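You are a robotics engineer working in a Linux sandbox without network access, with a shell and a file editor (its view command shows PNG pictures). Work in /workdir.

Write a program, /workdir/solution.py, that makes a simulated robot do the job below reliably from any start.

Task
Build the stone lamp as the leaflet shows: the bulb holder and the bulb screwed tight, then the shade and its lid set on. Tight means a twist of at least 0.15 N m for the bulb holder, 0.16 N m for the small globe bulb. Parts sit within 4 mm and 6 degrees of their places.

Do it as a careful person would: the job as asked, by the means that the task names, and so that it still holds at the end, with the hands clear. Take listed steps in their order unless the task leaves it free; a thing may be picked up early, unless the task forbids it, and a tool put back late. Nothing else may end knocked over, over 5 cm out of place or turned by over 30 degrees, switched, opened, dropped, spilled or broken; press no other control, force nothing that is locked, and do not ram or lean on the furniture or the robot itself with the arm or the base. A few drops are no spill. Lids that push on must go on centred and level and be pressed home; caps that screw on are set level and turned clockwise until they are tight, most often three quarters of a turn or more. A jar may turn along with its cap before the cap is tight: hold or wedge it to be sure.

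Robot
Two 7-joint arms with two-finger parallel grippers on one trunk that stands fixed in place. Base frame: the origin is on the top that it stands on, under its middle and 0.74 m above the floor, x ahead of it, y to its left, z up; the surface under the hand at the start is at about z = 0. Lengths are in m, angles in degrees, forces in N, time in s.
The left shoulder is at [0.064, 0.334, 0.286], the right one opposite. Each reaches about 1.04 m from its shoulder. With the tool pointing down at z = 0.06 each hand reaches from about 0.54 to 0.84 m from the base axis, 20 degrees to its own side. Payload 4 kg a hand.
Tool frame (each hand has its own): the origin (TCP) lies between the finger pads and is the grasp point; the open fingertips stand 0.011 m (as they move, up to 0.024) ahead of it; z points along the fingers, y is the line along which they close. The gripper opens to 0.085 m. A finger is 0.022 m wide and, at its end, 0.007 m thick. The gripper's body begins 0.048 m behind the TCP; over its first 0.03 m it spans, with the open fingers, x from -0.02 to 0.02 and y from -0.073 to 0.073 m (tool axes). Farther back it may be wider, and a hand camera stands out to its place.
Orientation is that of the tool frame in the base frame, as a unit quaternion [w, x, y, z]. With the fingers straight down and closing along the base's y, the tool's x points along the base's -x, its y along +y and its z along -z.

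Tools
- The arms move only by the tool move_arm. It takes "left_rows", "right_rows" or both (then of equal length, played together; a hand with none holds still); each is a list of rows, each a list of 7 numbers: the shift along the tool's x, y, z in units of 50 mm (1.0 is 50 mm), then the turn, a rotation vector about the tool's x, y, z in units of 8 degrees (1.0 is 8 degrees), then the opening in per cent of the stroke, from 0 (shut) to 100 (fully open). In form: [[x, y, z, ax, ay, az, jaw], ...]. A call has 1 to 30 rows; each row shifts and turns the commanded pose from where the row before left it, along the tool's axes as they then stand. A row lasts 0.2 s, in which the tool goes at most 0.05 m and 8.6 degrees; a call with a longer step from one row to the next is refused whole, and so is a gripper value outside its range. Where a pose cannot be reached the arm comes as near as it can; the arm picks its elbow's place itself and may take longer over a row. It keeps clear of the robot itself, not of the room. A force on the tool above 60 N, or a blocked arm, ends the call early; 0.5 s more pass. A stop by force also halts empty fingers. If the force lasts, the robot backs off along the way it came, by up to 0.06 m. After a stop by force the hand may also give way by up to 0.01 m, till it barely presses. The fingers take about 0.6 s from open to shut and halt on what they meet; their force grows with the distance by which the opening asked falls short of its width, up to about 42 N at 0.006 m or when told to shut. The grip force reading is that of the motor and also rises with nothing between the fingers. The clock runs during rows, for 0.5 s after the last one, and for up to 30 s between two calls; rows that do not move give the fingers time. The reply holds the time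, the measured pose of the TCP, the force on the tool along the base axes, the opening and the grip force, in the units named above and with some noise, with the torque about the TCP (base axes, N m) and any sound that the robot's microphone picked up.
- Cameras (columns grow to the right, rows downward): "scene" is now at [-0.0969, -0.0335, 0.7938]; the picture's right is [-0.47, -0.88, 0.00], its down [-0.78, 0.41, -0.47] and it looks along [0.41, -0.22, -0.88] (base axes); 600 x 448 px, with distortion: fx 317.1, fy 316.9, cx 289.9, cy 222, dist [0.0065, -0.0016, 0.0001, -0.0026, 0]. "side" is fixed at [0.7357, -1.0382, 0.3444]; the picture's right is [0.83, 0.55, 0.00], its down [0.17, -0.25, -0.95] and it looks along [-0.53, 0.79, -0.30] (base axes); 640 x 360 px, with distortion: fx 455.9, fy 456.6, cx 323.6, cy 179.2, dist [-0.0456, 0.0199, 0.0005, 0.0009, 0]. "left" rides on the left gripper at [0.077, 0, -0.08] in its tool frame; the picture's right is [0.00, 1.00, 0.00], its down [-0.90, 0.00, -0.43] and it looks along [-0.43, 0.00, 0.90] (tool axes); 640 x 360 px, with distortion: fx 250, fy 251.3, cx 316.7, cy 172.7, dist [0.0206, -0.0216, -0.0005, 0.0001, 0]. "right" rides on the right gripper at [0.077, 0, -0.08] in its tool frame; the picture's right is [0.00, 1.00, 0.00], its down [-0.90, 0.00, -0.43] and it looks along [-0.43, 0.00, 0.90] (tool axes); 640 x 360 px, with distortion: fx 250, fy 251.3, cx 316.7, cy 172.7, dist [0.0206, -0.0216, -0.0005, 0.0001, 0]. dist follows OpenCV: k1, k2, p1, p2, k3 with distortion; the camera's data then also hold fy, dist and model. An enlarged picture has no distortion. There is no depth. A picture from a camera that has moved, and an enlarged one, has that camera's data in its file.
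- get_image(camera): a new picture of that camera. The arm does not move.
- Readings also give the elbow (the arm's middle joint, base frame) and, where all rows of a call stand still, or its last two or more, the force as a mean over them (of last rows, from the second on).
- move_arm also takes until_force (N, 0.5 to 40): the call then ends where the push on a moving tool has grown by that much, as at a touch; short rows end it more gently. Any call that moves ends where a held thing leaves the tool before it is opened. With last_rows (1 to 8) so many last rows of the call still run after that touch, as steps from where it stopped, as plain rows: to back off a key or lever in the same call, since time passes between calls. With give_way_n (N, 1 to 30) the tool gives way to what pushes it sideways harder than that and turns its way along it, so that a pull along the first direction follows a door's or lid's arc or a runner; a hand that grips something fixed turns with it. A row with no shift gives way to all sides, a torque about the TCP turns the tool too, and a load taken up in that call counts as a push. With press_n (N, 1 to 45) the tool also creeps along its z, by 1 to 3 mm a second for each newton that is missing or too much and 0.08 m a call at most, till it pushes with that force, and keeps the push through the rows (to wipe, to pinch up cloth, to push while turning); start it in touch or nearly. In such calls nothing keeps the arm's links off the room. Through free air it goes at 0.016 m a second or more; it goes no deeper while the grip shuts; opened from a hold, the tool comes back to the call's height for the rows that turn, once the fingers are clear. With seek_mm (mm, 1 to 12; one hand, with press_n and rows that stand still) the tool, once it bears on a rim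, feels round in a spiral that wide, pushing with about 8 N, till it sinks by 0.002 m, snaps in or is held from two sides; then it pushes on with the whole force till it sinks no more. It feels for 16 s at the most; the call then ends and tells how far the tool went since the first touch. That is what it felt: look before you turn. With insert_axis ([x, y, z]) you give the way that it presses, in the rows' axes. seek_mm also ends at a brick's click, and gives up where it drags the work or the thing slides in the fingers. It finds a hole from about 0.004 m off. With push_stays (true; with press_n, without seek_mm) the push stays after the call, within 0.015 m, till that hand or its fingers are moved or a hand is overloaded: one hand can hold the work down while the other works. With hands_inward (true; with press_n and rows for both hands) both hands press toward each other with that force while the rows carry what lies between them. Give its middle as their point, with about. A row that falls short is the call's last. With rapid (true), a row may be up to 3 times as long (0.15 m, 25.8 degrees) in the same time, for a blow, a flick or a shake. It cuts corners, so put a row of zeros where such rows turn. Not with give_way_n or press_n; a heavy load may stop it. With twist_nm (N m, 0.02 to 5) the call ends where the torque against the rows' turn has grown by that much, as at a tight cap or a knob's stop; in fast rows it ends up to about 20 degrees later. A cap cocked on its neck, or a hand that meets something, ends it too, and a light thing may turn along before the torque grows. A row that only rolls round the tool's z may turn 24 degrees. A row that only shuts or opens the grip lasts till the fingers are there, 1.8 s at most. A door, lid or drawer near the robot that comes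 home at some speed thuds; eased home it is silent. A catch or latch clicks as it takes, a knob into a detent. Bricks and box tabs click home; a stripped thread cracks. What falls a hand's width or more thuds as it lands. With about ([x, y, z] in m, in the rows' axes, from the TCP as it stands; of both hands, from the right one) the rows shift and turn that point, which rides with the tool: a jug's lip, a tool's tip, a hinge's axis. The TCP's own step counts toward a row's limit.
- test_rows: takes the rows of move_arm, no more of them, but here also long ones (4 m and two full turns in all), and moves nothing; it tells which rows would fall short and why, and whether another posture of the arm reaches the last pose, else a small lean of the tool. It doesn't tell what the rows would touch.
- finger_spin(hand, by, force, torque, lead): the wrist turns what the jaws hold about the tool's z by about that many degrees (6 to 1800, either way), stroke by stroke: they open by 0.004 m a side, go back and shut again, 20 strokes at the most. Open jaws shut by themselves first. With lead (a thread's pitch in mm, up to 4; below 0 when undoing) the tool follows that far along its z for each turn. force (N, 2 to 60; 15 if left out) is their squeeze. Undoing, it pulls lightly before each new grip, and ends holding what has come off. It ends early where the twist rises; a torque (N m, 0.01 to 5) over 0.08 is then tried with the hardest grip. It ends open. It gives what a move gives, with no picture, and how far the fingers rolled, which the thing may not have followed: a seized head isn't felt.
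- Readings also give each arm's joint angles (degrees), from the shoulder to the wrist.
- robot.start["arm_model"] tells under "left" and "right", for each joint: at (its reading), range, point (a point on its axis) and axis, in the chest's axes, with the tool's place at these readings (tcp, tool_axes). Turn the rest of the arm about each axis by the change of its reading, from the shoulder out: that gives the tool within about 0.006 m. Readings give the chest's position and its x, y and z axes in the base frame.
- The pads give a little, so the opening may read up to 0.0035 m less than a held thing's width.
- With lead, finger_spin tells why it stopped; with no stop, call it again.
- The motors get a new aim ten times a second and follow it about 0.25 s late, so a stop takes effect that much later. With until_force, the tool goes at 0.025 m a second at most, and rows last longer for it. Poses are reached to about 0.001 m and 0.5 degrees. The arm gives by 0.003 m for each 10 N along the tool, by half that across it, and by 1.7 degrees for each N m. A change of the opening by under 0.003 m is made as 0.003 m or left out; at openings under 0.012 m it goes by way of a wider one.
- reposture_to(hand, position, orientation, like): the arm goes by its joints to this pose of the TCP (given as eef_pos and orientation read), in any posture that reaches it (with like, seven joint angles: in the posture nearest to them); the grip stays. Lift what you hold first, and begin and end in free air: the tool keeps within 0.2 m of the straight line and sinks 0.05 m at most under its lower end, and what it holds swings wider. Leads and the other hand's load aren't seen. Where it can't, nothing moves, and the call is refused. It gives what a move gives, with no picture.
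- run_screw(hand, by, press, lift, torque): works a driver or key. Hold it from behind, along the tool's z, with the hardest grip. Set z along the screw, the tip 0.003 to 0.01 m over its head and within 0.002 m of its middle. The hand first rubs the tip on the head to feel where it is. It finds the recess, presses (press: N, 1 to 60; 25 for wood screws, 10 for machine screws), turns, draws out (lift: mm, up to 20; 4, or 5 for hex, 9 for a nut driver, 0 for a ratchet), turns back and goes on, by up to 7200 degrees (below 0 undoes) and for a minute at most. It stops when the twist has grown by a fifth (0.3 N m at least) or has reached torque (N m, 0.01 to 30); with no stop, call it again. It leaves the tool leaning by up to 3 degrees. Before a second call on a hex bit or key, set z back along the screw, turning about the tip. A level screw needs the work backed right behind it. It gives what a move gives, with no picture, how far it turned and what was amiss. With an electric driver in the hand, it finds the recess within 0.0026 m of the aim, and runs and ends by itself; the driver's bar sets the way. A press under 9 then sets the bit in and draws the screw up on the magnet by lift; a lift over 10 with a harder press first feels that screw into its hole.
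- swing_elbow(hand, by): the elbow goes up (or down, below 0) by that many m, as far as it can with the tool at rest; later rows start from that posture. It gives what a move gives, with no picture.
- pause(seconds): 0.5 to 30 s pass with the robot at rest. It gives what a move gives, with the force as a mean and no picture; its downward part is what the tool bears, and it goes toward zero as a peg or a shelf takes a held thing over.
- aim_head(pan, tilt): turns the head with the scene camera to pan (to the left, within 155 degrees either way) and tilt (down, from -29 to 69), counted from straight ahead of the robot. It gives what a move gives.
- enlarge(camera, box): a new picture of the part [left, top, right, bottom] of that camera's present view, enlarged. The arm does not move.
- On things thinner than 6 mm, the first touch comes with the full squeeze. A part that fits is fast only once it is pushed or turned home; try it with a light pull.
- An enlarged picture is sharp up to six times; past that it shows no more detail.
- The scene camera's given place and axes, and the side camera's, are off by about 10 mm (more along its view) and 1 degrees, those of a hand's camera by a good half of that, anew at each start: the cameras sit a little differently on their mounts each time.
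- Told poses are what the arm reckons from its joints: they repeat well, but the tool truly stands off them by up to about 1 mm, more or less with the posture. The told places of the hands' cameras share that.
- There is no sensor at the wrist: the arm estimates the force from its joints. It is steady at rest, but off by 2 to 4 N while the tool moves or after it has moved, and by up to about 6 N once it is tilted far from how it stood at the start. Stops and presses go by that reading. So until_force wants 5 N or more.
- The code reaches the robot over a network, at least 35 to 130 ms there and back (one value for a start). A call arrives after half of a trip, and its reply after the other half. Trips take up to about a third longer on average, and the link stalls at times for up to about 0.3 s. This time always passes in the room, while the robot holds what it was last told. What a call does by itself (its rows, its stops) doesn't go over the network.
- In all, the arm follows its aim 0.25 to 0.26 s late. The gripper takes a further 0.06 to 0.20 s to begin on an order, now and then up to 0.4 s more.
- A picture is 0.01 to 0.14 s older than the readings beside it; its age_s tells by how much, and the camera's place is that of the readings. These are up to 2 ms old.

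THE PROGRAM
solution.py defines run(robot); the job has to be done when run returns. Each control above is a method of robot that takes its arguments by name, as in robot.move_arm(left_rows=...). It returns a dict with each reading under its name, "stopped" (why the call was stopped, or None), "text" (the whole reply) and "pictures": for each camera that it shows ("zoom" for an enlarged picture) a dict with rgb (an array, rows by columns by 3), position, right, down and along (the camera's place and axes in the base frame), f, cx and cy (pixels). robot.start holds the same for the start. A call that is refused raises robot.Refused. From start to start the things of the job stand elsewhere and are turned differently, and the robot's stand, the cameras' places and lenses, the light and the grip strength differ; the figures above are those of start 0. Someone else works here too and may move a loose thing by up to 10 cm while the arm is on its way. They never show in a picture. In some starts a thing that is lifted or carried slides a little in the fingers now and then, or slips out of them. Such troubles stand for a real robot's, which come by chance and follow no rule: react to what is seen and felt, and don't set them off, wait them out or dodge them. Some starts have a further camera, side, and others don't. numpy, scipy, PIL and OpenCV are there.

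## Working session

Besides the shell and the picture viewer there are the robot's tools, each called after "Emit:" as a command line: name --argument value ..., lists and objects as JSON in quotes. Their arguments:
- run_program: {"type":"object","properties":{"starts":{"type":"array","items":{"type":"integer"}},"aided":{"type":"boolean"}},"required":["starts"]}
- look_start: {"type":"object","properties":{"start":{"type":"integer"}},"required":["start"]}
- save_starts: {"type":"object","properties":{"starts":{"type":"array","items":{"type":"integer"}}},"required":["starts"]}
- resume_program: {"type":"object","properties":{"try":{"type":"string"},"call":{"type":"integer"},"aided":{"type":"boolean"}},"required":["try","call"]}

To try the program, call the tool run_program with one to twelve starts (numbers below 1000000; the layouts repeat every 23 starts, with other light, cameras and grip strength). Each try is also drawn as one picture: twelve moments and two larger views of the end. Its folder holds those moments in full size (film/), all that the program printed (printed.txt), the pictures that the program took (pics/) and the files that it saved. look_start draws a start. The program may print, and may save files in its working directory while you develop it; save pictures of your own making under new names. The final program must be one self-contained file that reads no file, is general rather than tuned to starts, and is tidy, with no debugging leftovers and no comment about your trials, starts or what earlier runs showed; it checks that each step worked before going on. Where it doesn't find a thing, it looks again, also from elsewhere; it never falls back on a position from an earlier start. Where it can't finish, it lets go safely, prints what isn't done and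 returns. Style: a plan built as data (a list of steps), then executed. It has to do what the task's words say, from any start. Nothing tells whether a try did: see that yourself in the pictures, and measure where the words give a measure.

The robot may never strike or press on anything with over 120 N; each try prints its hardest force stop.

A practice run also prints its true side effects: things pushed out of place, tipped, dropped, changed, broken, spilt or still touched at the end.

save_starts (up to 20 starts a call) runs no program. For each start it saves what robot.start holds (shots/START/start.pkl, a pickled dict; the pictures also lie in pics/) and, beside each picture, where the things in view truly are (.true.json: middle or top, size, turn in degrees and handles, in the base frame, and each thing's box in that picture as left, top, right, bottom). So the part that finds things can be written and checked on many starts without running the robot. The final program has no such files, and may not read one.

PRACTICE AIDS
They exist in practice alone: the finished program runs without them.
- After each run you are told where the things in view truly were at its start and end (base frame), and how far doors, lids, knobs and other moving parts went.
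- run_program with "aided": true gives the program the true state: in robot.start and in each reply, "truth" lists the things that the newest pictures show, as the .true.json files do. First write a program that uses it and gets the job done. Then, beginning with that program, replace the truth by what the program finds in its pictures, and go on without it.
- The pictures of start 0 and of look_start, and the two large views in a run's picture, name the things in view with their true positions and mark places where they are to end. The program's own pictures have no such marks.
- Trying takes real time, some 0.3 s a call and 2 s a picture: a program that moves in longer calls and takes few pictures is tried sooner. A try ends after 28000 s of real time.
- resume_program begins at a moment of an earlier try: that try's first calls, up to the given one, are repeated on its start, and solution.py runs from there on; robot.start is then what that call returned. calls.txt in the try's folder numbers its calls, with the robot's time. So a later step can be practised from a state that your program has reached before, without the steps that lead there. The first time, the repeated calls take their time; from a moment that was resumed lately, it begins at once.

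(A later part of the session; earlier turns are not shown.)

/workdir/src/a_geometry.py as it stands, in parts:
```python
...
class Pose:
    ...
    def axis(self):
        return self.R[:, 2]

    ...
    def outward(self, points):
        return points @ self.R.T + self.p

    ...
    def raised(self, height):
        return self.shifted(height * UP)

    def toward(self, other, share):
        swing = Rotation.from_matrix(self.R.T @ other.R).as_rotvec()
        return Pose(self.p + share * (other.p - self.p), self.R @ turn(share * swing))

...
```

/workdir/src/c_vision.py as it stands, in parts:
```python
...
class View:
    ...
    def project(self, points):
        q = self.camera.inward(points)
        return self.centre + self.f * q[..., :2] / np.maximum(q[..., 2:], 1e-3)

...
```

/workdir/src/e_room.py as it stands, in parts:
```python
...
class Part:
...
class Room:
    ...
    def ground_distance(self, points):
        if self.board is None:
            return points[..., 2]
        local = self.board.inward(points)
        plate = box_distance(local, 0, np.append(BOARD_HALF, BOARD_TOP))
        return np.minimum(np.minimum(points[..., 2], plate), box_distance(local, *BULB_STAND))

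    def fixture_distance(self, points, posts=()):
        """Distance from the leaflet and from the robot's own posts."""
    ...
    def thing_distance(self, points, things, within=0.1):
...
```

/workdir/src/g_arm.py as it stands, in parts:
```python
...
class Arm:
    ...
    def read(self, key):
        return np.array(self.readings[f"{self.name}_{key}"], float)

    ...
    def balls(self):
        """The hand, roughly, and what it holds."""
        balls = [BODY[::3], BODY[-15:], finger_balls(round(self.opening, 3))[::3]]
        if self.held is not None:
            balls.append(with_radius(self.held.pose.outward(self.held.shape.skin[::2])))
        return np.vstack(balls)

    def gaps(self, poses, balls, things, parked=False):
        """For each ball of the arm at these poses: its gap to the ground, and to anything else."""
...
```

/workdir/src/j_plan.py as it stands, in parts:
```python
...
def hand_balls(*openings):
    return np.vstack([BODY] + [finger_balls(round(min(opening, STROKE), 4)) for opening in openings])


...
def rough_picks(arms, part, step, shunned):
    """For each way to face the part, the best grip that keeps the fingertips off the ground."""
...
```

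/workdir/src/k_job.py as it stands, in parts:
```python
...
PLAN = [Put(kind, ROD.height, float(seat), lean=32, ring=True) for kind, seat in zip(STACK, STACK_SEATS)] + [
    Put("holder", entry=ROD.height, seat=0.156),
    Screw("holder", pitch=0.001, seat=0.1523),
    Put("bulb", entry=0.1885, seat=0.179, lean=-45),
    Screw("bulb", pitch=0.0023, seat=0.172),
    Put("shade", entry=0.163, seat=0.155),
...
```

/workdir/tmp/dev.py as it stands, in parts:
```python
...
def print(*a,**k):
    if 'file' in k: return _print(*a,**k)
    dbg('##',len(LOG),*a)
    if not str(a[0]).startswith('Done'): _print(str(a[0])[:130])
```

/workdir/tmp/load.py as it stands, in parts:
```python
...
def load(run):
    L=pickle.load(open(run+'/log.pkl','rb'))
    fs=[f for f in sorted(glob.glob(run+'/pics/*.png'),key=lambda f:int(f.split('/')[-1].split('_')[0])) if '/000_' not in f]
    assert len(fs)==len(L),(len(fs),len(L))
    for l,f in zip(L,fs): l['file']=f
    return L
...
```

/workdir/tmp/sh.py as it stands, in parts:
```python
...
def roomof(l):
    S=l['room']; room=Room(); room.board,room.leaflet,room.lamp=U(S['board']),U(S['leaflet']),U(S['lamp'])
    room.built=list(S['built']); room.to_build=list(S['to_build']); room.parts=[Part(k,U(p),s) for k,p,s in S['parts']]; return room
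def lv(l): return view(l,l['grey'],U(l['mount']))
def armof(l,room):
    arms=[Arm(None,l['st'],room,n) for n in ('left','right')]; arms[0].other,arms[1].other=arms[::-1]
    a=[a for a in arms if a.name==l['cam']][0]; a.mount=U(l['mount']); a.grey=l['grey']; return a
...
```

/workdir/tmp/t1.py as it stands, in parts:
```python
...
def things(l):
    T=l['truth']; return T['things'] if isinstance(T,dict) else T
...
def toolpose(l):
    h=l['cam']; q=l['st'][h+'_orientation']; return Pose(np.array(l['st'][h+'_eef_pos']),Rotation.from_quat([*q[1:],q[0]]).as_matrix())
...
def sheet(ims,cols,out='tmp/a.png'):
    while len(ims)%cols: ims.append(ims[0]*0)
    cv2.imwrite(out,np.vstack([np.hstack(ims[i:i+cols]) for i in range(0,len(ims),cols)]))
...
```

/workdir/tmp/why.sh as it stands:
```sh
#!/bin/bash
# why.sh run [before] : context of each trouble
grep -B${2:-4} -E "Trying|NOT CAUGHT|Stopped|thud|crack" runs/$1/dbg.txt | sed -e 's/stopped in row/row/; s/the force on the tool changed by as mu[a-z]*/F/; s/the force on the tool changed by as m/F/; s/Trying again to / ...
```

Emit:
run_program --starts '[7,17,9,12,15,19,22,5]' --aided true

```text
start 7: the program ran to its end; ended at 1162 s after 582 calls; force stops 0; side effects: none; picture: runs/034_start7/film.png
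truly, at the start (base frame, m): green stone disc middle [0.145, 0.079, 0.017], turned -8.0 degrees; brass spacer middle [0.281, -0.407, 0.017], turned -17.0 degrees; red stone disc middle [0.369, 0.092, 0.019], turned -100.0 degrees; brass spacer middle [0.313, -0.367, 0.017], turned 106.0 degrees; blue stone disc middle [0.285, 0.13, 0.013], turned -36.0 degrees; brass spacer middle [0.386, -0.494, 0.017], turned -56.0 degrees; yellow stone disc middle [0.371, -0.176, 0.019], turned 169.0 degrees; brass spacer middle [0.294, -0.328, 0.017], turned 179.0 degrees; purple stone disc middle [0.176, -0.329, 0.019], turned -77.0 degrees; brass spacer middle [0.228, -0.376, 0.017], turned 108.0 degrees; white stone disc middle [0.198, -0.077, 0.019], turned -155.0 degrees; amber lamp shade middle [0.378, -0.64, 0.039], turned -153.0 degrees; brass shade lid middle [0.292, -0.478, 0.026], turned -90.0 degrees; bulb holder middle [0.205, -0.451, 0.03], turned 22.0 degrees; small globe bulb middle [0.375, -0.37, 0.025], turned -103.0 degrees; lamp leaflet middle [0.527, -0.03, 0.133], turned -90.0 degrees
truly, at the end (base frame, m): green stone disc middle [0.244, -0.214, 0.047], turned 44.0 degrees; brass spacer middle [0.243, -0.214, 0.146], turned -14.0 degrees; red stone disc middle [0.244, -0.214, 0.069], turned 87.0 degrees; brass spacer middle [0.244, -0.214, 0.058], turned 112.0 degrees; blue stone disc middle [0.243, -0.214, 0.091], turned 101.0 degrees; brass spacer middle [0.244, -0.214, 0.08], turned -96.0 degrees; yellow stone disc middle [0.243, -0.215, 0.113], turned 143.0 degrees; brass spacer middle [0.244, -0.214, 0.102], turned 166.0 degrees; purple stone disc middle [0.244, -0.214, 0.135], turned -75.0 degrees; brass spacer middle [0.243, -0.215, 0.124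], turned 113.0 degrees; white stone disc middle [0.243, -0.214, 0.157], turned -152.0 degrees; amber lamp shade middle [0.243, -0.215, 0.205], turned -62.0 degrees; brass shade lid middle [0.244, -0.215, 0.256], turned -15.0 degrees; bulb holder middle [0.243, -0.214, 0.181], turned -106.0 degrees; small globe bulb middle [0.243, -0.214, 0.213], turned -107.0 degrees
cpu 89 t 1162.3 pics 148 calls 434 built 15

start 17: the program ran to its end; ended at 1312 s after 765 calls; force stops 0; side effects: none; picture: runs/034_start17/film.png
truly, at the start (base frame, m): green stone disc middle [0.322, 0.213, 0.019], turned -58.0 degrees; brass spacer middle [0.406, 0.023, 0.017], turned 142.0 degrees; red stone disc middle [0.256, 0.416, 0.016], turned -57.0 degrees; brass spacer middle [0.42, -0.252, 0.01], turned 86.0 degrees; blue stone disc middle [0.21, 0.207, 0.019], turned 10.0 degrees; brass spacer middle [0.422, -0.054, 0.005], turned -31.0 degrees; yellow stone disc middle [0.341, 0.402, 0.019], turned -155.0 degrees; brass spacer middle [0.278, -0.173, 0.017], turned -140.0 degrees; purple stone disc middle [0.361, 0.116, 0.019], turned 14.0 degrees; brass spacer middle [0.285, -0.011, 0.017], turned 94.0 degrees; white stone disc middle [0.218, 0.334, 0.019], turned -12.0 degrees; amber lamp shade middle [0.401, -0.134, 0.051], turned -76.0 degrees; brass shade lid middle [0.368, -0.347, 0.014], turned -110.0 degrees; bulb holder middle [0.184, -0.152, 0.03], turned -163.0 degrees; small globe bulb middle [0.218, -0.064, 0.026], turned -176.0 degrees; lamp leaflet middle [0.531, 0.27, 0.133], turned -91.0 degrees
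truly, at the end (base frame, m): green stone disc middle [0.248, 0.088, 0.047], turned 45.0 degrees; brass spacer middle [0.248, 0.087, 0.08], turned -93.0 degrees; red stone disc middle [0.249, 0.087, 0.069], turned -155.0 degrees; brass spacer middle [0.248, 0.088, 0.058], turned 45.0 degrees; blue stone disc middle [0.248, 0.087, 0.091], turned -14.0 degrees; brass spacer middle [0.248, 0.088, 0.124], turned -57.0 degrees; yellow stone disc middle [0.248, 0.088, 0.113], turned -76.0 degrees; brass spacer middle [0.248, 0.088, 0.102], turned -135.0 degrees; purple stone disc middle [0.248, 0.088, 0.135], turned 47.0 degrees; brass spacer middle [0.248, 0.087, 0.146], turned 83.0 degrees; white stone disc middle [0.249, 0.088, 0.157], turned -38.0 degrees; amber lamp shade middle [0.249, 0.088, 0.205], turned -91.0 degrees; brass shade lid middle [0.248, 0.089, 0.256], turned -36.0 degrees; bulb holder middle [0.248, 0.087, 0.181], turned 57.0 degrees; small globe bulb middle [0.248, 0.087, 0.213], turned -21.0 degrees; lamp leaflet middle [0.531, 0.27, 0.133], turned -91.0 degrees
truly, parts that move: iron heat dial turns from 0 (shut) to 270 (open) degrees: 0 at the start, 0 to 0 on the way, 0 at the end
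Trying again to put the spacer on: the spacer slipped out of the right hand.
cpu 95 t 1311.9 pics 157 calls 608 built 15

start 9: the program ran to its end; ended at 1421 s after 840 calls; force stops 0; side effects: none; picture: runs/034_start9/film.png
truly, at the start (base frame, m): green stone disc middle [0.3, 0.445, 0.019], turned 167.0 degrees; brass spacer middle [0.365, 0.172, 0.017], turned -64.0 degrees; red stone disc middle [0.281, 0.638, 0.007], turned -69.0 degrees; brass spacer middle [0.24, 0.193, 0.017], turned 94.0 degrees; blue stone disc middle [0.188, 0.395, 0.019], turned 14.0 degrees; brass spacer middle [0.319, 0.154, 0.017], turned -154.0 degrees; yellow stone disc middle [0.213, 0.542, 0.019], turned -93.0 degrees; brass spacer middle [0.367, 0.259, 0.017], turned 161.0 degrees; purple stone disc middle [0.388, 0.367, 0.019], turned -111.0 degrees; brass spacer middle [0.381, -0.14, 0.005], turned -68.0 degrees; white stone disc middle [0.371, 0.449, 0.019], turned -13.0 degrees; amber lamp shade middle [0.219, -0.143, 0.039], turned -169.0 degrees; brass shade lid middle [0.229, 0.121, 0.026], turned -80.0 degrees; bulb holder middle [0.187, 0.02, 0.03], turned -164.0 degrees; small globe bulb middle [0.316, 0.036, 0.025], turned -57.0 degrees; lamp leaflet middle [0.527, 0.47, 0.133], turned -90.0 degrees
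truly, at the end (base frame, m): green stone disc middle [0.246, 0.287, 0.047], turned -135.0 degrees; brass spacer middle [0.247, 0.286, 0.102], turned -60.0 degrees; red stone disc middle [0.246, 0.286, 0.069], turned -149.0 degrees; brass spacer middle [0.247, 0.287, 0.146], turned 82.0 degrees; blue stone disc middle [0.247, 0.286, 0.091], turned -9.0 degrees; brass spacer middle [0.247, 0.287, 0.124], turned -166.0 degrees; yellow stone disc middle [0.247, 0.287, 0.113], turned -89.0 degrees; brass spacer middle [0.246, 0.286, 0.08], turned -178.0 degrees; purple stone disc middle [0.248, 0.286, 0.135], turned -123.0 degrees; brass spacer middle [0.247, 0.286, 0.058], turned 32.0 degrees; white stone disc middle [0.247, 0.286, 0.157], turned -27.0 degrees; amber lamp shade middle [0.247, 0.287, 0.205], turned -109.0 degrees; brass shade lid middle [0.247, 0.287, 0.256], turned -65.0 degrees; bulb holder middle [0.247, 0.286, 0.181], turned 72.0 degrees; small globe bulb middle [0.247, 0.286, 0.213], turned -88.0 degrees
truly, parts that move: iron heat dial turns from 0 (shut) to 270 (open) degrees: 0 at the start, 0 to 0 on the way, 0 at the end
Trying again to screw the holder tight: the right hand does not reach a pose it needs.
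Trying again to screw the holder tight: it is not tight.
cpu 96 t 1421.3 pics 154 calls 686 built 15

start 12: the program ran to its end; ended at 578 s after 354 calls; force stops 0; side effects: none; picture: runs/034_start12/film.png
truly, at the start (base frame, m): green stone disc middle [0.415, 0.392, 0.019], turned -79.0 degrees; brass spacer middle [0.387, 0.059, 0.017], turned 56.0 degrees; red stone disc middle [0.243, 0.511, 0.016], turned 71.0 degrees; brass spacer middle [0.354, -0.152, 0.017], turned 89.0 degrees; blue stone disc middle [0.373, 0.305, 0.019], turned -2.0 degrees; brass spacer middle [0.479, -0.109, 0.017], turned -79.0 degrees; yellow stone disc middle [0.46, 0.49, 0.019], turned 29.0 degrees; brass spacer middle [0.537, 0.132, 0.005], turned 147.0 degrees; purple stone disc middle [0.465, 0.274, 0.019], turned 5.0 degrees; brass spacer middle [0.41, -0.164, 0.017], turned -76.0 degrees; white stone disc middle [0.244, 0.376, 0.016], turned 117.0 degrees; amber lamp shade middle [0.51, -0.207, 0.046], turned -78.0 degrees; brass shade lid middle [0.427, -0.034, 0.026], turned 155.0 degrees; bulb holder middle [0.299, 0.067, 0.03], turned -84.0 degrees; small globe bulb middle [0.437, -0.255, 0.013], turned -39.0 degrees; lamp leaflet middle [0.627, 0.37, 0.133], turned -90.0 degrees
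truly, at the end (base frame, m): green stone disc middle [0.344, 0.185, 0.048], turned -113.0 degrees; brass spacer middle [0.344, 0.185, 0.081], turned 70.0 degrees; red stone disc middle [0.344, 0.185, 0.07], turned -65.0 degrees; brass spacer middle [0.344, 0.185, 0.124], turned 119.0 degrees; blue stone disc middle [0.345, 0.185, 0.092], turned -17.0 degrees; brass spacer middle [0.345, 0.186, 0.059], turned -19.0 degrees; yellow stone disc middle [0.345, 0.185, 0.114], turned 14.0 degrees; brass spacer middle [0.537, 0.132, 0.005], turned 147.0 degrees; purple stone disc middle [0.345, 0.185, 0.135], turned 36.0 degrees; brass spacer middle [0.345, 0.184, 0.103], turned -31.0 degrees; white stone disc middle [0.244, 0.376, 0.016], turned 118.0 degrees; amber lamp shade middle [0.51, -0.207, 0.046], turned -78.0 degrees; brass shade lid middle [0.427, -0.034, 0.026], turned 155.0 degrees; bulb holder middle [0.299, 0.067, 0.03], turned -84.0 degrees; small globe bulb middle [0.437, -0.255, 0.013], turned -39.0 degrees
Trying again to put the spacer on: no hand can get at the spacer.
Trying again to put the spacer on: no hand can get at the spacer.
Trying again to put the spacer on: no hand can get at the spacer.
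Trying again to put the spacer on: no hand can get at the spacer.
Trying again to put the spacer on: no hand can get at the spacer.
Trying again to put the spacer on: no hand can get at the spacer.
Trying again to put the spacer on: no hand can get at the spacer.
Stopped: it did not work in several attempts. Not done: put the spacer on; put the white stone on; put the holder on; screw the ho
cpu 124 t 577.7 pics 126 calls 228 built 9

start 15: the program ran to its end; ended at 1773 s after 1184 calls; force stops 0; side effects: none; picture: runs/034_start15/film.png
truly, at the start (base frame, m): green stone disc middle [0.358, 0.28, 0.019], turned 141.0 degrees; brass spacer middle [0.301, -0.158, 0.017], turned 43.0 degrees; red stone disc middle [0.304, 0.39, 0.019], turned 83.0 degrees; brass spacer middle [0.348, -0.175, 0.017], turned -133.0 degrees; blue stone disc middle [0.229, 0.239, 0.019], turned -16.0 degrees; brass spacer middle [0.424, -0.221, 0.005], turned 60.0 degrees; yellow stone disc middle [0.387, 0.381, 0.019], turned -14.0 degrees; brass spacer middle [0.395, -0.154, 0.017], turned 177.0 degrees; purple stone disc middle [0.369, 0.194, 0.019], turned -57.0 degrees; brass spacer middle [0.425, -0.336, 0.005], turned -89.0 degrees; white stone disc middle [0.22, 0.376, 0.019], turned -50.0 degrees; amber lamp shade middle [0.246, -0.341, 0.045], turned -77.0 degrees; brass shade lid middle [0.252, -0.026, 0.026], turned -81.0 degrees; bulb holder middle [0.214, -0.132, 0.03], turned -162.0 degrees; small globe bulb middle [0.396, -0.01, 0.025], turned -151.0 degrees; lamp leaflet middle [0.527, 0.27, 0.133], turned -90.0 degrees
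truly, at the end (base frame, m): green stone disc middle [0.249, 0.085, 0.047], turned -119.0 degrees; brass spacer middle [0.249, 0.084, 0.124], turned 73.0 degrees; red stone disc middle [0.249, 0.084, 0.069], turned 147.0 degrees; brass spacer middle [0.249, 0.084, 0.146], turned -148.0 degrees; blue stone disc middle [0.249, 0.083, 0.091], turned -44.0 degrees; brass spacer middle [0.25, 0.084, 0.08], turned 95.0 degrees; yellow stone disc middle [0.249, 0.083, 0.113], turned 47.0 degrees; brass spacer middle [0.249, 0.084, 0.102], turned 160.0 degrees; purple stone disc middle [0.249, 0.083, 0.135], turned -86.0 degrees; brass spacer middle [0.249, 0.084, 0.058], turned -51.0 degrees; white stone disc middle [0.248, 0.084, 0.157], turned -81.0 degrees; amber lamp shade middle [0.248, 0.085, 0.205], turned -32.0 degrees; brass shade lid middle [0.248, 0.084, 0.256], turned -66.0 degrees; bulb holder middle [0.249, 0.084, 0.181], turned 85.0 degrees; small globe bulb middle [0.249, 0.084, 0.213], turned 33.0 degrees; lamp leaflet middle [0.527, 0.27, 0.133], turned -90.0 degrees
truly, parts that move: iron heat dial turns from 0 (shut) to 270 (open) degrees: 0 at the start, 0 to 0 on the way, 0 at the end
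Trying again to put the purple stone on: the right hand does not reach a pose it needs.
cpu 90 t 1772.5 pics 155 calls 1029 built 15

start 19: the program ran to its end; ended at 1358 s after 817 calls; force stops 0; side effects: none; picture: runs/034_start19/film.png
truly, at the start (base frame, m): green stone disc middle [0.299, 0.381, 0.019], turned -73.0 degrees; brass spacer middle [0.344, 0.049, 0.017], turned 11.0 degrees; red stone disc middle [0.142, 0.424, 0.016], turned 82.0 degrees; brass spacer middle [0.342, -0.25, 0.005], turned -136.0 degrees; blue stone disc middle [0.352, 0.194, 0.019], turned -175.0 degrees; brass spacer middle [0.288, -0.154, 0.017], turned 15.0 degrees; yellow stone disc middle [0.365, 0.54, 0.007], turned -103.0 degrees; brass spacer middle [0.345, -0.188, 0.017], turned 22.0 degrees; purple stone disc middle [0.33, 0.3, 0.019], turned 110.0 degrees; brass spacer middle [0.385, -0.119, 0.017], turned -147.0 degrees; white stone disc middle [0.197, 0.349, 0.019], turned 93.0 degrees; amber lamp shade middle [0.427, -0.206, 0.045], turned -61.0 degrees; brass shade lid middle [0.277, -0.246, 0.014], turned -2.0 degrees; bulb holder middle [0.183, -0.062, 0.03], turned 135.0 degrees; small globe bulb middle [0.265, 0.024, 0.025], turned 66.0 degrees; lamp leaflet middle [0.53, 0.394, 0.133], turned -90.0 degrees
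truly, at the end (base frame, m): green stone disc middle [0.247, 0.183, 0.047], turned 1.0 degrees; brass spacer middle [0.248, 0.183, 0.058], turned -9.0 degrees; red stone disc middle [0.247, 0.183, 0.069], turned 75.0 degrees; brass spacer middle [0.247, 0.184, 0.146], turned -74.0 degrees; blue stone disc middle [0.247, 0.184, 0.091], turned 175.0 degrees; brass spacer middle [0.247, 0.183, 0.102], turned 63.0 degrees; yellow stone disc middle [0.248, 0.183, 0.113], turned 170.0 degrees; brass spacer middle [0.247, 0.183, 0.124], turned 54.0 degrees; purple stone disc middle [0.247, 0.183, 0.135], turned 98.0 degrees; brass spacer middle [0.247, 0.183, 0.08], turned -49.0 degrees; white stone disc middle [0.247, 0.184, 0.157], turned 65.0 degrees; amber lamp shade middle [0.248, 0.183, 0.205], turned 0.0 degrees; brass shade lid middle [0.248, 0.183, 0.256], turned 14.0 degrees; bulb holder middle [0.247, 0.183, 0.181], turned 42.0 degrees; small globe bulb middle [0.247, 0.183, 0.213], turned 75.0 degrees; lamp leaflet middle [0.53, 0.394, 0.133], turned -90.0 degrees
truly, parts that move: iron heat dial turns from 0 (shut) to 270 (open) degrees: 0 at the start, 0 to 0 on the way, 0 at the end
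cpu 85 t 1357.7 pics 148 calls 669 built 15

start 22: the program ran to its end; ended at 669 s after 381 calls; force stops 0; side effects: none; picture: runs/034_start22/film.png
truly, at the start (base frame, m): green stone disc middle [0.36, 0.362, 0.019], turned -64.0 degrees; brass spacer middle [0.453, -0.011, 0.017], turned 100.0 degrees; red stone disc middle [0.357, 0.493, 0.019], turned -105.0 degrees; brass spacer middle [0.523, 0.013, 0.005], turned -54.0 degrees; blue stone disc middle [0.269, 0.368, 0.019], turned 30.0 degrees; brass spacer middle [0.368, -0.228, 0.005], turned -115.0 degrees; yellow stone disc middle [0.249, 0.51, 0.016], turned 109.0 degrees; brass spacer middle [0.472, 0.093, 0.017], turned 54.0 degrees; purple stone disc middle [0.448, 0.305, 0.019], turned 156.0 degrees; brass spacer middle [0.536, 0.132, 0.005], turned 102.0 degrees; white stone disc middle [0.458, 0.459, 0.019], turned 59.0 degrees; amber lamp shade middle [0.44, -0.231, 0.046], turned -55.0 degrees; brass shade lid middle [0.387, 0.007, 0.026], turned 55.0 degrees; bulb holder middle [0.284, 0.035, 0.03], turned 8.0 degrees; small globe bulb middle [0.486, -0.114, 0.026], turned -166.0 degrees; lamp base middle [0.345, 0.185, 0.092], turned -90.0 degrees
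truly, at the end (base frame, m): green stone disc middle [0.345, 0.186, 0.048], turned -79.0 degrees; brass spacer middle [0.345, 0.186, 0.103], turned 114.0 degrees; red stone disc middle [0.345, 0.186, 0.07], turned -75.0 degrees; brass spacer middle [0.344, 0.185, 0.081], turned 6.0 degrees; blue stone disc middle [0.345, 0.185, 0.092], turned 29.0 degrees; brass spacer middle [0.345, 0.185, 0.125], turned -84.0 degrees; yellow stone disc middle [0.345, 0.186, 0.114], turned 6.0 degrees; brass spacer middle [0.344, 0.186, 0.059], turned 61.0 degrees; purple stone disc middle [0.345, 0.185, 0.136], turned 171.0 degrees; brass spacer middle [0.536, 0.132, 0.005], turned 102.0 degrees; white stone disc middle [0.458, 0.459, 0.019], turned 59.0 degrees; amber lamp shade middle [0.406, -0.303, 0.039], turned -70.0 degrees; brass shade lid middle [0.387, 0.007, 0.026], turned 55.0 degrees; bulb holder middle [0.284, 0.035, 0.03], turned 8.0 degrees; small globe bulb middle [0.486, -0.114, 0.026], turned -166.0 degrees
Trying again to put the spacer on: the fingers met something on the way to the spacer.
Trying again to put the spacer on: no hand can get at the spacer.
Trying again to put the spacer on: no hand can get at the spacer.
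Trying again to put the spacer on: no hand can get at the spacer.
Trying again to put the spacer on: no hand can get at the spacer.
Trying again to put the spacer on: no hand can get at the spacer.
Trying again to put the spacer on: no hand can get at the spacer.
Trying again to put the spacer on: no hand can get at the spacer.
Trying again to put the spacer on: no hand can get at the spacer.
Stopped: it did not work in several attempts. Not done: put the spacer on; put the white stone on; put the holder on; screw the ho
cpu 156 t 669.0 pics 137 calls 244 built 9

start 5: the program ran to its end; ended at 1104 s after 651 calls; force stops 0; side effects: none; picture: runs/034_start5/film.png
truly, at the start (base frame, m): green stone disc middle [0.473, 0.005, 0.019], turned -62.0 degrees; brass spacer middle [0.523, -0.297, 0.005], turned -18.0 degrees; red stone disc middle [0.383, 0.119, 0.016], turned 149.0 degrees; brass spacer middle [0.408, -0.409, 0.017], turned 167.0 degrees; blue stone disc middle [0.451, -0.135, 0.019], turned 177.0 degrees; brass spacer middle [0.341, -0.405, 0.017], turned -176.0 degrees; yellow stone disc middle [0.483, 0.138, 0.007], turned 85.0 degrees; brass spacer middle [0.469, -0.284, 0.017], turned 173.0 degrees; purple stone disc middle [0.245, 0.053, 0.017], turned 140.0 degrees; brass spacer middle [0.419, -0.633, 0.005], turned 64.0 degrees; white stone disc middle [0.238, -0.108, 0.014], turned -95.0 degrees; amber lamp shade middle [0.338, -0.333, 0.051], turned 76.0 degrees; brass shade lid middle [0.392, -0.478, 0.026], turned -90.0 degrees; bulb holder middle [0.302, -0.47, 0.03], turned -90.0 degrees; small globe bulb middle [0.555, -0.518, 0.014], turned -100.0 degrees; lamp leaflet middle [0.627, -0.03, 0.133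], turned -90.0 degrees
truly, at the end (base frame, m): green stone disc middle [0.347, -0.214, 0.047], turned -81.0 degrees; brass spacer middle [0.346, -0.215, 0.08], turned -58.0 degrees; red stone disc middle [0.346, -0.214, 0.069], turned 50.0 degrees; brass spacer middle [0.346, -0.214, 0.146], turned -174.0 degrees; blue stone disc middle [0.346, -0.215, 0.091], turned 167.0 degrees; brass spacer middle [0.347, -0.215, 0.124], turned -141.0 degrees; yellow stone disc middle [0.347, -0.214, 0.113], turned 14.0 degrees; brass spacer middle [0.346, -0.215, 0.102], turned -177.0 degrees; purple stone disc middle [0.346, -0.214, 0.135], turned 27.0 degrees; brass spacer middle [0.346, -0.214, 0.058], turned 91.0 degrees; white stone disc middle [0.346, -0.214, 0.157], turned -79.0 degrees; amber lamp shade middle [0.346, -0.214, 0.205], turned 76.0 degrees; brass shade lid middle [0.346, -0.215, 0.256], turned -30.0 degrees; bulb holder middle [0.346, -0.214, 0.181], turned -157.0 degrees; small globe bulb middle [0.346, -0.214, 0.213], turned -112.0 degrees
cpu 77 t 1104.0 pics 145 calls 506 built 15
```

```bash
cd /workdir; cat > tmp/t36.py <<'E'
exec(open('tmp/sh.py').read().split("if __name__")[0])
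L=load('runs/034_start12'); I=[i for i,l in enumerate(L) if l['tag'].startswith('9 ')]; print([(i,L[i]['by'][0],L[i]['cam']) for i in I[:8]])
l=L[I[0]]; room=roomof(l); arm=armof(l,room); arms=[arm,arm.other]
sp=Part('spacer',Pose(np.array([.537,.132,0]))); room.parts=[p for p in room.parts if p.kind!='spacer']+[sp]
print(room.board.p,room.leaflet.p,room.leaflet.R[0]); step=PLAN[9]
P=sorted(rough_picks(arms,sp,step,[]),key=lambda p:p.cost); print(len(P))
for pick in P[::max(1,len(P)//25)]:
    poses=[pick.tool, pick.tool.toward(pick.hover, 0.4), pick.hover, pick.tool.raised(0.025)]
    g,r=pick.arm.gaps(poses,hand_balls(pick.opening,pick.opening+.008),room.things(but=sp),parked=True)
    print(pick.arm.name,round(pick.cost,2),'lean',round(np.degrees(np.arctan2(pick.held.axis[0],-pick.held.axis[2]))),'head',round(np.degrees(np.arctan2(pick.tool.R[1,0],pick.tool.R[0,0]))),round(g.min()*1e3,1),round(r.min()*1e3,1))
E
python3 tmp/t36.py; tmp/why.sh 034_start9 8; tmp/why.sh 034_start15 3; tmp/why.sh 034_start22 2 | head -8
```

```text
[(111, 'scan', 'right'), (112, 'scan', 'left'), (113, 'examine', 'left'), (114, 'scan', 'left'), (115, 'examine', 'left'), (116, 'scan', 'left'), (117, 'examine', 'left'), (118, 'scan', 'left')]
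[0.38079084 0.15012215 0.        ] [0.5357233  0.31750167 0.        ] [0.9999898  0.00451645 0.        ]
147
left 0.86 lean 0 head 30 1.5 -41.8
right 0.88 lean 0 head 0 1.5 -46.6
right 0.9 lean 0 head -165 1.5 -21.3
left 0.92 lean 0 head -150 1.5 -24.1
right 0.99 lean 15 head -30 1.3 -28.2
right 1.02 lean 15 head 30 1.3 -26.0
left 1.04 lean 0 head 180 1.5 -18.7
left 1.06 lean 15 head 15 1.3 -23.5
left 1.08 lean 32 head 15 1.8 -20.2
left 1.11 lean 32 head -135 1.3 -49.3
right 1.17 lean 32 head 15 1.8 -20.2
left 1.25 lean 15 head -30 1.3 -28.2
left 1.3 lean 15 head -135 1.3 -31.9
left 1.39 lean -15 head 30 1.5 -70.4
left 1.41 lean -15 head -150 1.3 -26.0
left 1.47 lean -15 head -165 1.3 -23.5
right 1.51 lean 45 head 15 1.3 -17.0
right 1.55 lean 45 head 120 1.3 -46.9
left 1.6 lean 45 head 30 1.3 -20.3
right 1.77 lean 15 head 120 1.0 -47.8
left 1.81 lean -32 head 30 1.8 -97.0
left 1.87 lean -32 head -150 1.8 -23.4
left 1.9 lean -32 head -60 0.6 -49.1
right 1.99 lean 60 head 120 1.6 -41.4
left 2.05 lean -32 head -45 1.3 -57.9
left 2.15 lean -32 head 60 1.4 -64.4
right 2.29 lean -45 head 180 -3.0 -13.4
right 2.39 lean -45 head -45 1.3 -56.7
right 2.73 lean -60 head 180 -26.8 -19.3
left 2.75 lean -60 head -135 -26.8 -21.7
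   grip pic 126  open 27.8 moved [0.6, 0.2, -0.4] lean 1.4 err [0.1, -0.8, 1.3] tilt 1/0
   lamp pic 127 moved [-0.4, -0.0] score 0.55 err [-0.9, 0.1]
   ! right move_arm ['until_force'] 642.2 row 4 (right hand): F  [244.5, 285.5, 205.3] 
   release z 156.0 F [ 2.9 -1.8 -1. ]
   inspect pic 128 seated ['m0.46 off1.6 dz-0.2 tilt0.0']
## 129 Done: put the holder on.
   lamp pic 129 moved [0.7, 0.1] score 0.41 err [-0.2, 0.2]
   ! right finger_spin ['hand', 'by', 'force', 'torque', 'lead'] 797.3 the twist at the wrist rose to the torque asked for  [244.8, 284.9, 201.3] 47.0
 -0.04 -0.11 0.05## 130 screw the holder tight: the right hand does not reach a pose it needs.
   lamp pic 130 moved [1.2, -0.3] score 0.32 err [1.0, -0.1]
   inspect pic 131 seated ['m0.26 off3.2 dz-2.8 tilt4.0']
## 132 screw the holder tight: it is not tight.
   inspect pic 101 seated ['m0.34 off0.7 dz-0.3 tilt2.0']
## 102 Done: put the spacer on.
8 purple stone right pic 103 at [368.8, 193.2, 18.5] tilt 0 score 0.61 lean 32.0 slant 32 cost 0.63 slack 31 err [-0.2, -0.8, -0.5] tilt 0/0
## 104 put the purple stone on: the right hand does not reach a pose it needs.
3 spacer left pic 74 at [535.8, 130.5, 4.5] tilt 0 score 0.46 lean 45.0 slant 45 cost 2.31 slack 19 err [-0.2, -1.5, -0.5] tilt 0/180
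   ! left move_arm ['until_force'] 273.4 row 8 (left hand): F  [528.4, 123.2, 26.7] 
## 75 put the spacer on: the fingers met something on the way to the spacer.
--
   inspect pic 103 seated ['m0.52 off1.7 dz-1.0 tilt0.4']
## 104 Done: put the yellow stone on.
## 104 put the spacer on: no hand can get at the spacer.
--
```

View /workdir/runs/034_start12/film.png

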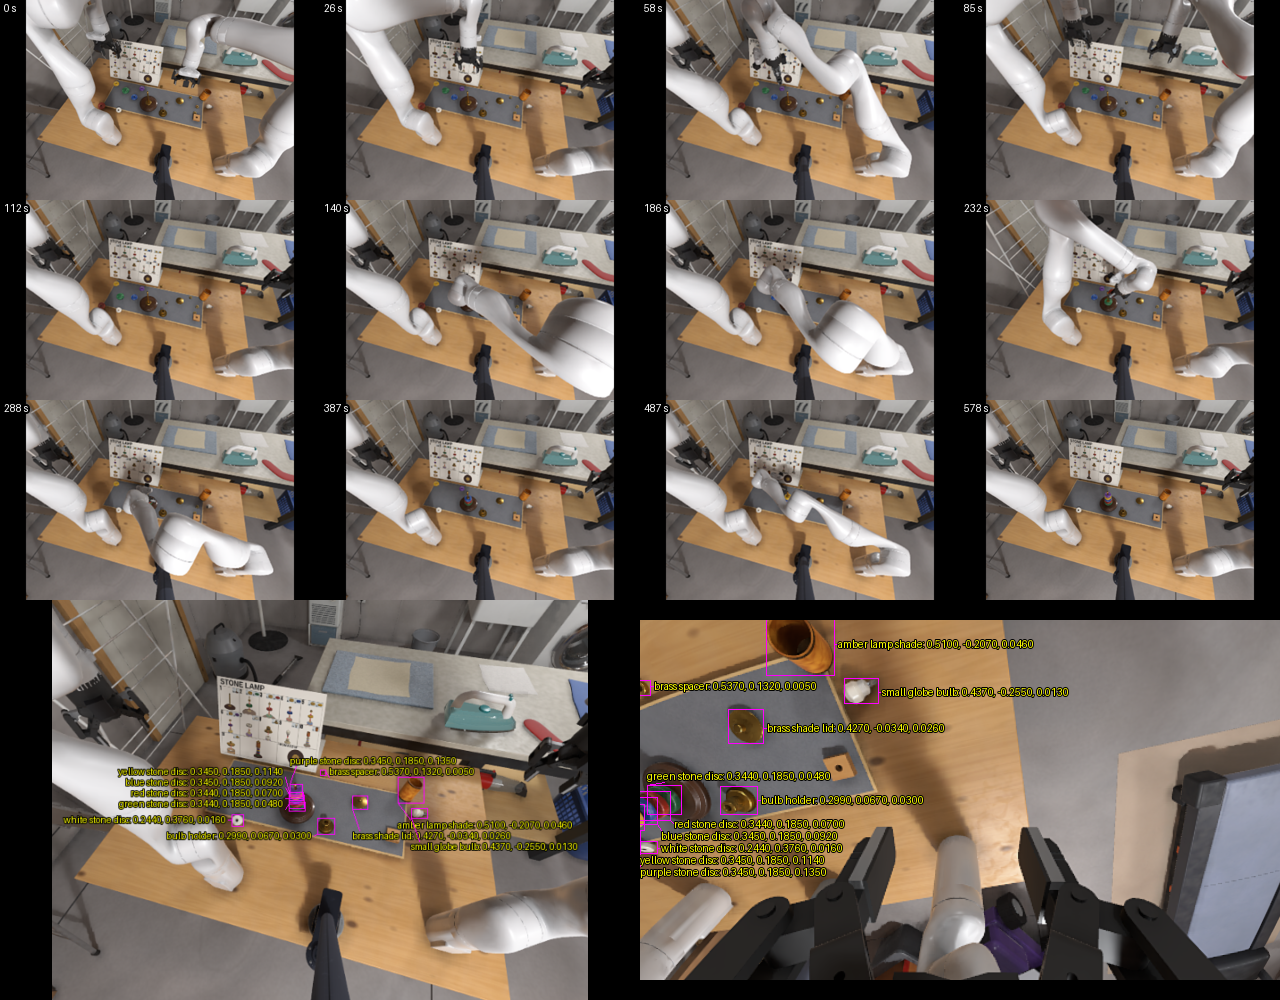

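```bash
cd /workdir && cat > tmp/t37.py <<'E'
exec(open('tmp/sh.py').read().split("if __name__")[0])
import glob
ims=[]
for r in sorted(glob.glob('runs/03[24]_start*')):
    L=load(r); T=[t for l in L for t in things(l) or [] if 'leaflet' in t['name']]; room=roomof(L[5])
    print(r[5:],np.round(room.board.p[:2]*1e3),None if room.leaflet is None else np.round(room.leaflet.p[:2]*1e3),T[0] if T else '')
L=load('runs/034_start12')
for i in (0,1,113,115):
    l=L[i]; v=lv(l); room=roomof(L[5]); im=np.clip(v.rgb[...,::-1],0,255).astype('u1').copy()
    for P,col in ((room.leaflet,(0,0,255)),(Pose(np.array([.55,.37,0])),(0,255,0))):
        q=v.project(P.outward(np.array([[.153,-.21,.265],[0,-.21,0],[0,.21,0],[.153,.21,.265]]))); cv2.polylines(im,[np.clip(q,-3000,3000).astype('i4')],False,col,1)
    ims.append(cv2.resize(im,(960,540)))
sheet(ims,2)
E
python3 tmp/t37.py
```

```text
032_start16 [ 286. -242.] [439.  -5.] {'name': 'lamp leaflet', 'centre': [0.532, -0.011, 0.133], 'size': [0.42, 0.193, 0.265], 'yaw': -90.0, 'tilt': 0, 'foot_top_z': [0.0, 0.265]}
032_start17 [275.  52.] [431. 257.] {'name': 'lamp leaflet', 'centre': [0.531, 0.27, 0.133], 'size': [0.42, 0.193, 0.265], 'yaw': -91.0, 'tilt': 0, 'foot_top_z': [0.0, 0.265]}
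032_start3 [273.  53.] [437. 269.] {'name': 'lamp leaflet', 'centre': [0.527, 0.27, 0.133], 'size': [0.42, 0.193, 0.265], 'yaw': -90.0, 'tilt': 0, 'foot_top_z': [0.0, 0.265]}
032_start6 [283.  -0.] [427. 199.] {'name': 'lamp leaflet', 'centre': [0.524, 0.205, 0.133], 'size': [0.42, 0.193, 0.265], 'yaw': -90.0, 'tilt': 0, 'foot_top_z': [0.0, 0.265]}
032_start7 [ 282. -254.] [428. -32.] {'name': 'lamp leaflet', 'centre': [0.527, -0.03, 0.133], 'size': [0.42, 0.193, 0.265], 'yaw': -90.0, 'tilt': 0, 'foot_top_z': [0.0, 0.265]}
032_start8 [ 279. -249.] [433. -35.] {'name': 'lamp leaflet', 'centre': [0.529, -0.03, 0.133], 'size': [0.42, 0.193, 0.265], 'yaw': -90.0, 'tilt': 0, 'foot_top_z': [0.0, 0.265]}
034_start12 [379. 148.] [536. 318.] {'name': 'lamp leaflet', 'centre': [0.627, 0.37, 0.133], 'size': [0.42, 0.193, 0.265], 'yaw': -90.0, 'tilt': 0, 'foot_top_z': [0.0, 0.265]}
034_start15 [279.  46.] [431. 276.] {'name': 'lamp leaflet', 'centre': [0.527, 0.27, 0.133], 'size': [0.42, 0.193, 0.265], 'yaw': -90.0, 'tilt': 0, 'foot_top_z': [0.0, 0.265]}
034_start17 [275.  52.] [430. 257.] {'name': 'lamp leaflet', 'centre': [0.531, 0.27, 0.133], 'size': [0.42, 0.193, 0.265], 'yaw': -91.0, 'tilt': 0, 'foot_top_z': [0.0, 0.265]}
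034_start19 [289. 154.] [441. 394.] {'name': 'lamp leaflet', 'centre': [0.53, 0.394, 0.133], 'size': [0.42, 0.193, 0.265], 'yaw': -90.0, 'tilt': 0, 'foot_top_z': [0.0, 0.265]}
034_start22 [381. 153.] [529. 371.] {'name': 'lamp leaflet', 'centre': [0.627, 0.37, 0.133], 'size': [0.42, 0.193, 0.265], 'yaw': -90.0, 'tilt': 0, 'foot_top_z': [0.0, 0.265]}
034_start5 [ 383. -255.] [531. -35.] {'name': 'lamp leaflet', 'centre': [0.627, -0.03, 0.133], 'size': [0.42, 0.193, 0.265], 'yaw': -90.0, 'tilt': 0, 'foot_top_z': [0.0, 0.265]}
034_start7 [ 282. -254.] [428. -33.] {'name': 'lamp leaflet', 'centre': [0.527, -0.03, 0.133], 'size': [0.42, 0.193, 0.265], 'yaw': -90.0, 'tilt': 0, 'foot_top_z': [0.0, 0.265]}
034_start9 [285. 260.] [436. 476.] {'name': 'lamp leaflet', 'centre': [0.527, 0.47, 0.133], 'size': [0.42, 0.193, 0.265], 'yaw': -90.0, 'tilt': 0, 'foot_top_z': [0.0, 0.265]}
```

View /workdir/tmp/a.png

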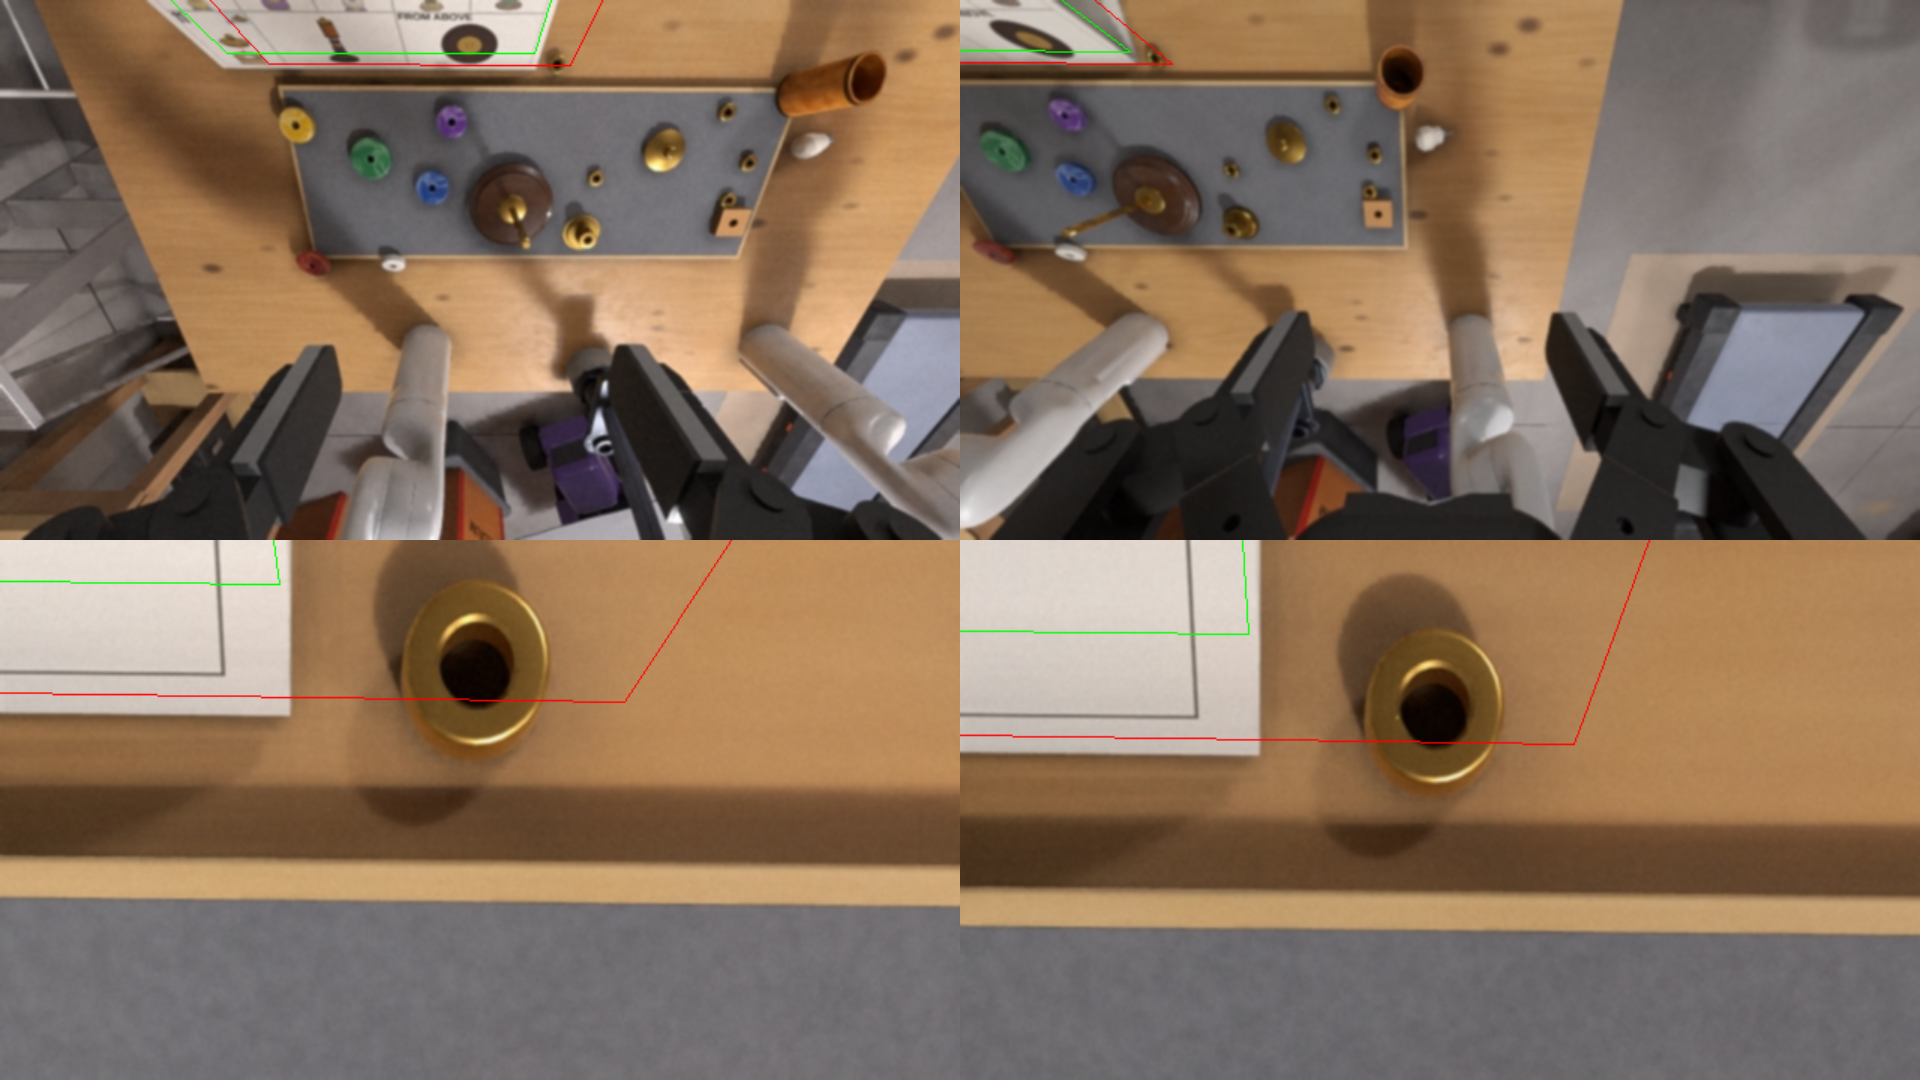

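```bash
cd /workdir && cat > tmp/t38.py <<'E'
exec(open('tmp/sh.py').read().split("if __name__")[0])
L=load('runs/034_start22'); l=L[74]; room=roomof(L[75]); room=roomof(l); arm=armof(l,room); H=toolpose(l)
print(H.p,H.R.round(2),l['st']['left_joint angles'],l['st']['left_elbow'],room.board.p,room.leaflet.p)
P=Pose(np.array([.5284,.1232,.0267]),H.R); balls=hand_balls(.036); W=P.outward(balls[:,:3])
for name,d in (('ground',room.ground_distance(W)),('fix',room.fixture_distance(W)+.008),('things',room.thing_distance(W,[t for t in room.things() if np.linalg.norm(t[1].p-[.536,.132,0])>.02]))):
    d=d-balls[:,3]; k=d.argmin(); print(name,round(d[k]*1e3,1),balls[k].round(3),W[k].round(3))
E
python3 tmp/t38.py; grep -n -A12 "273.4\|^ *[0-9]* .*27[0-3]\.[0-9]" runs/034_start22/calls.txt | cut -c1-200 | head -12;  python3 tmp/sh.py 034_start22 2 73 75
```

```text
[0.4977 0.0956 0.0686] [[ 0.5   0.71  0.5 ]
 [ 0.5  -0.71  0.5 ]
 [ 0.71  0.   -0.7 ]] [89.5, 66.6, 62.3, 101.1, -15.3, 38.1, -82.3] [0.0731, -0.058, 0.448] [0.37969795 0.15120493 0.        ] [0.5291209  0.37097384 0.        ]
ground 0.4 [-0.011 -0.025  0.009  0.   ] [0.51  0.14  0.012]
fix 12.3 [ 0.011 -0.018  0.023  0.   ] [0.533 0.153 0.018]
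things 39.3 [-0.02   0.073 -0.037  0.003] [0.552 0.043 0.039]
168:168 270.1 s move_arm
169:169 270.9 s move_arm
170:170 273.4 s move_arm
171-171 274.6 s move_arm
172-172 276.3 s move_arm
173-173 276.4 s enlarge
174-174 276.8 s enlarge
175-175 287.5 s move_arm
176-176 292.1 s move_arm
177-177 292.2 s enlarge
178-178 292.5 s enlarge
179-179 307.2 s move_arm
```

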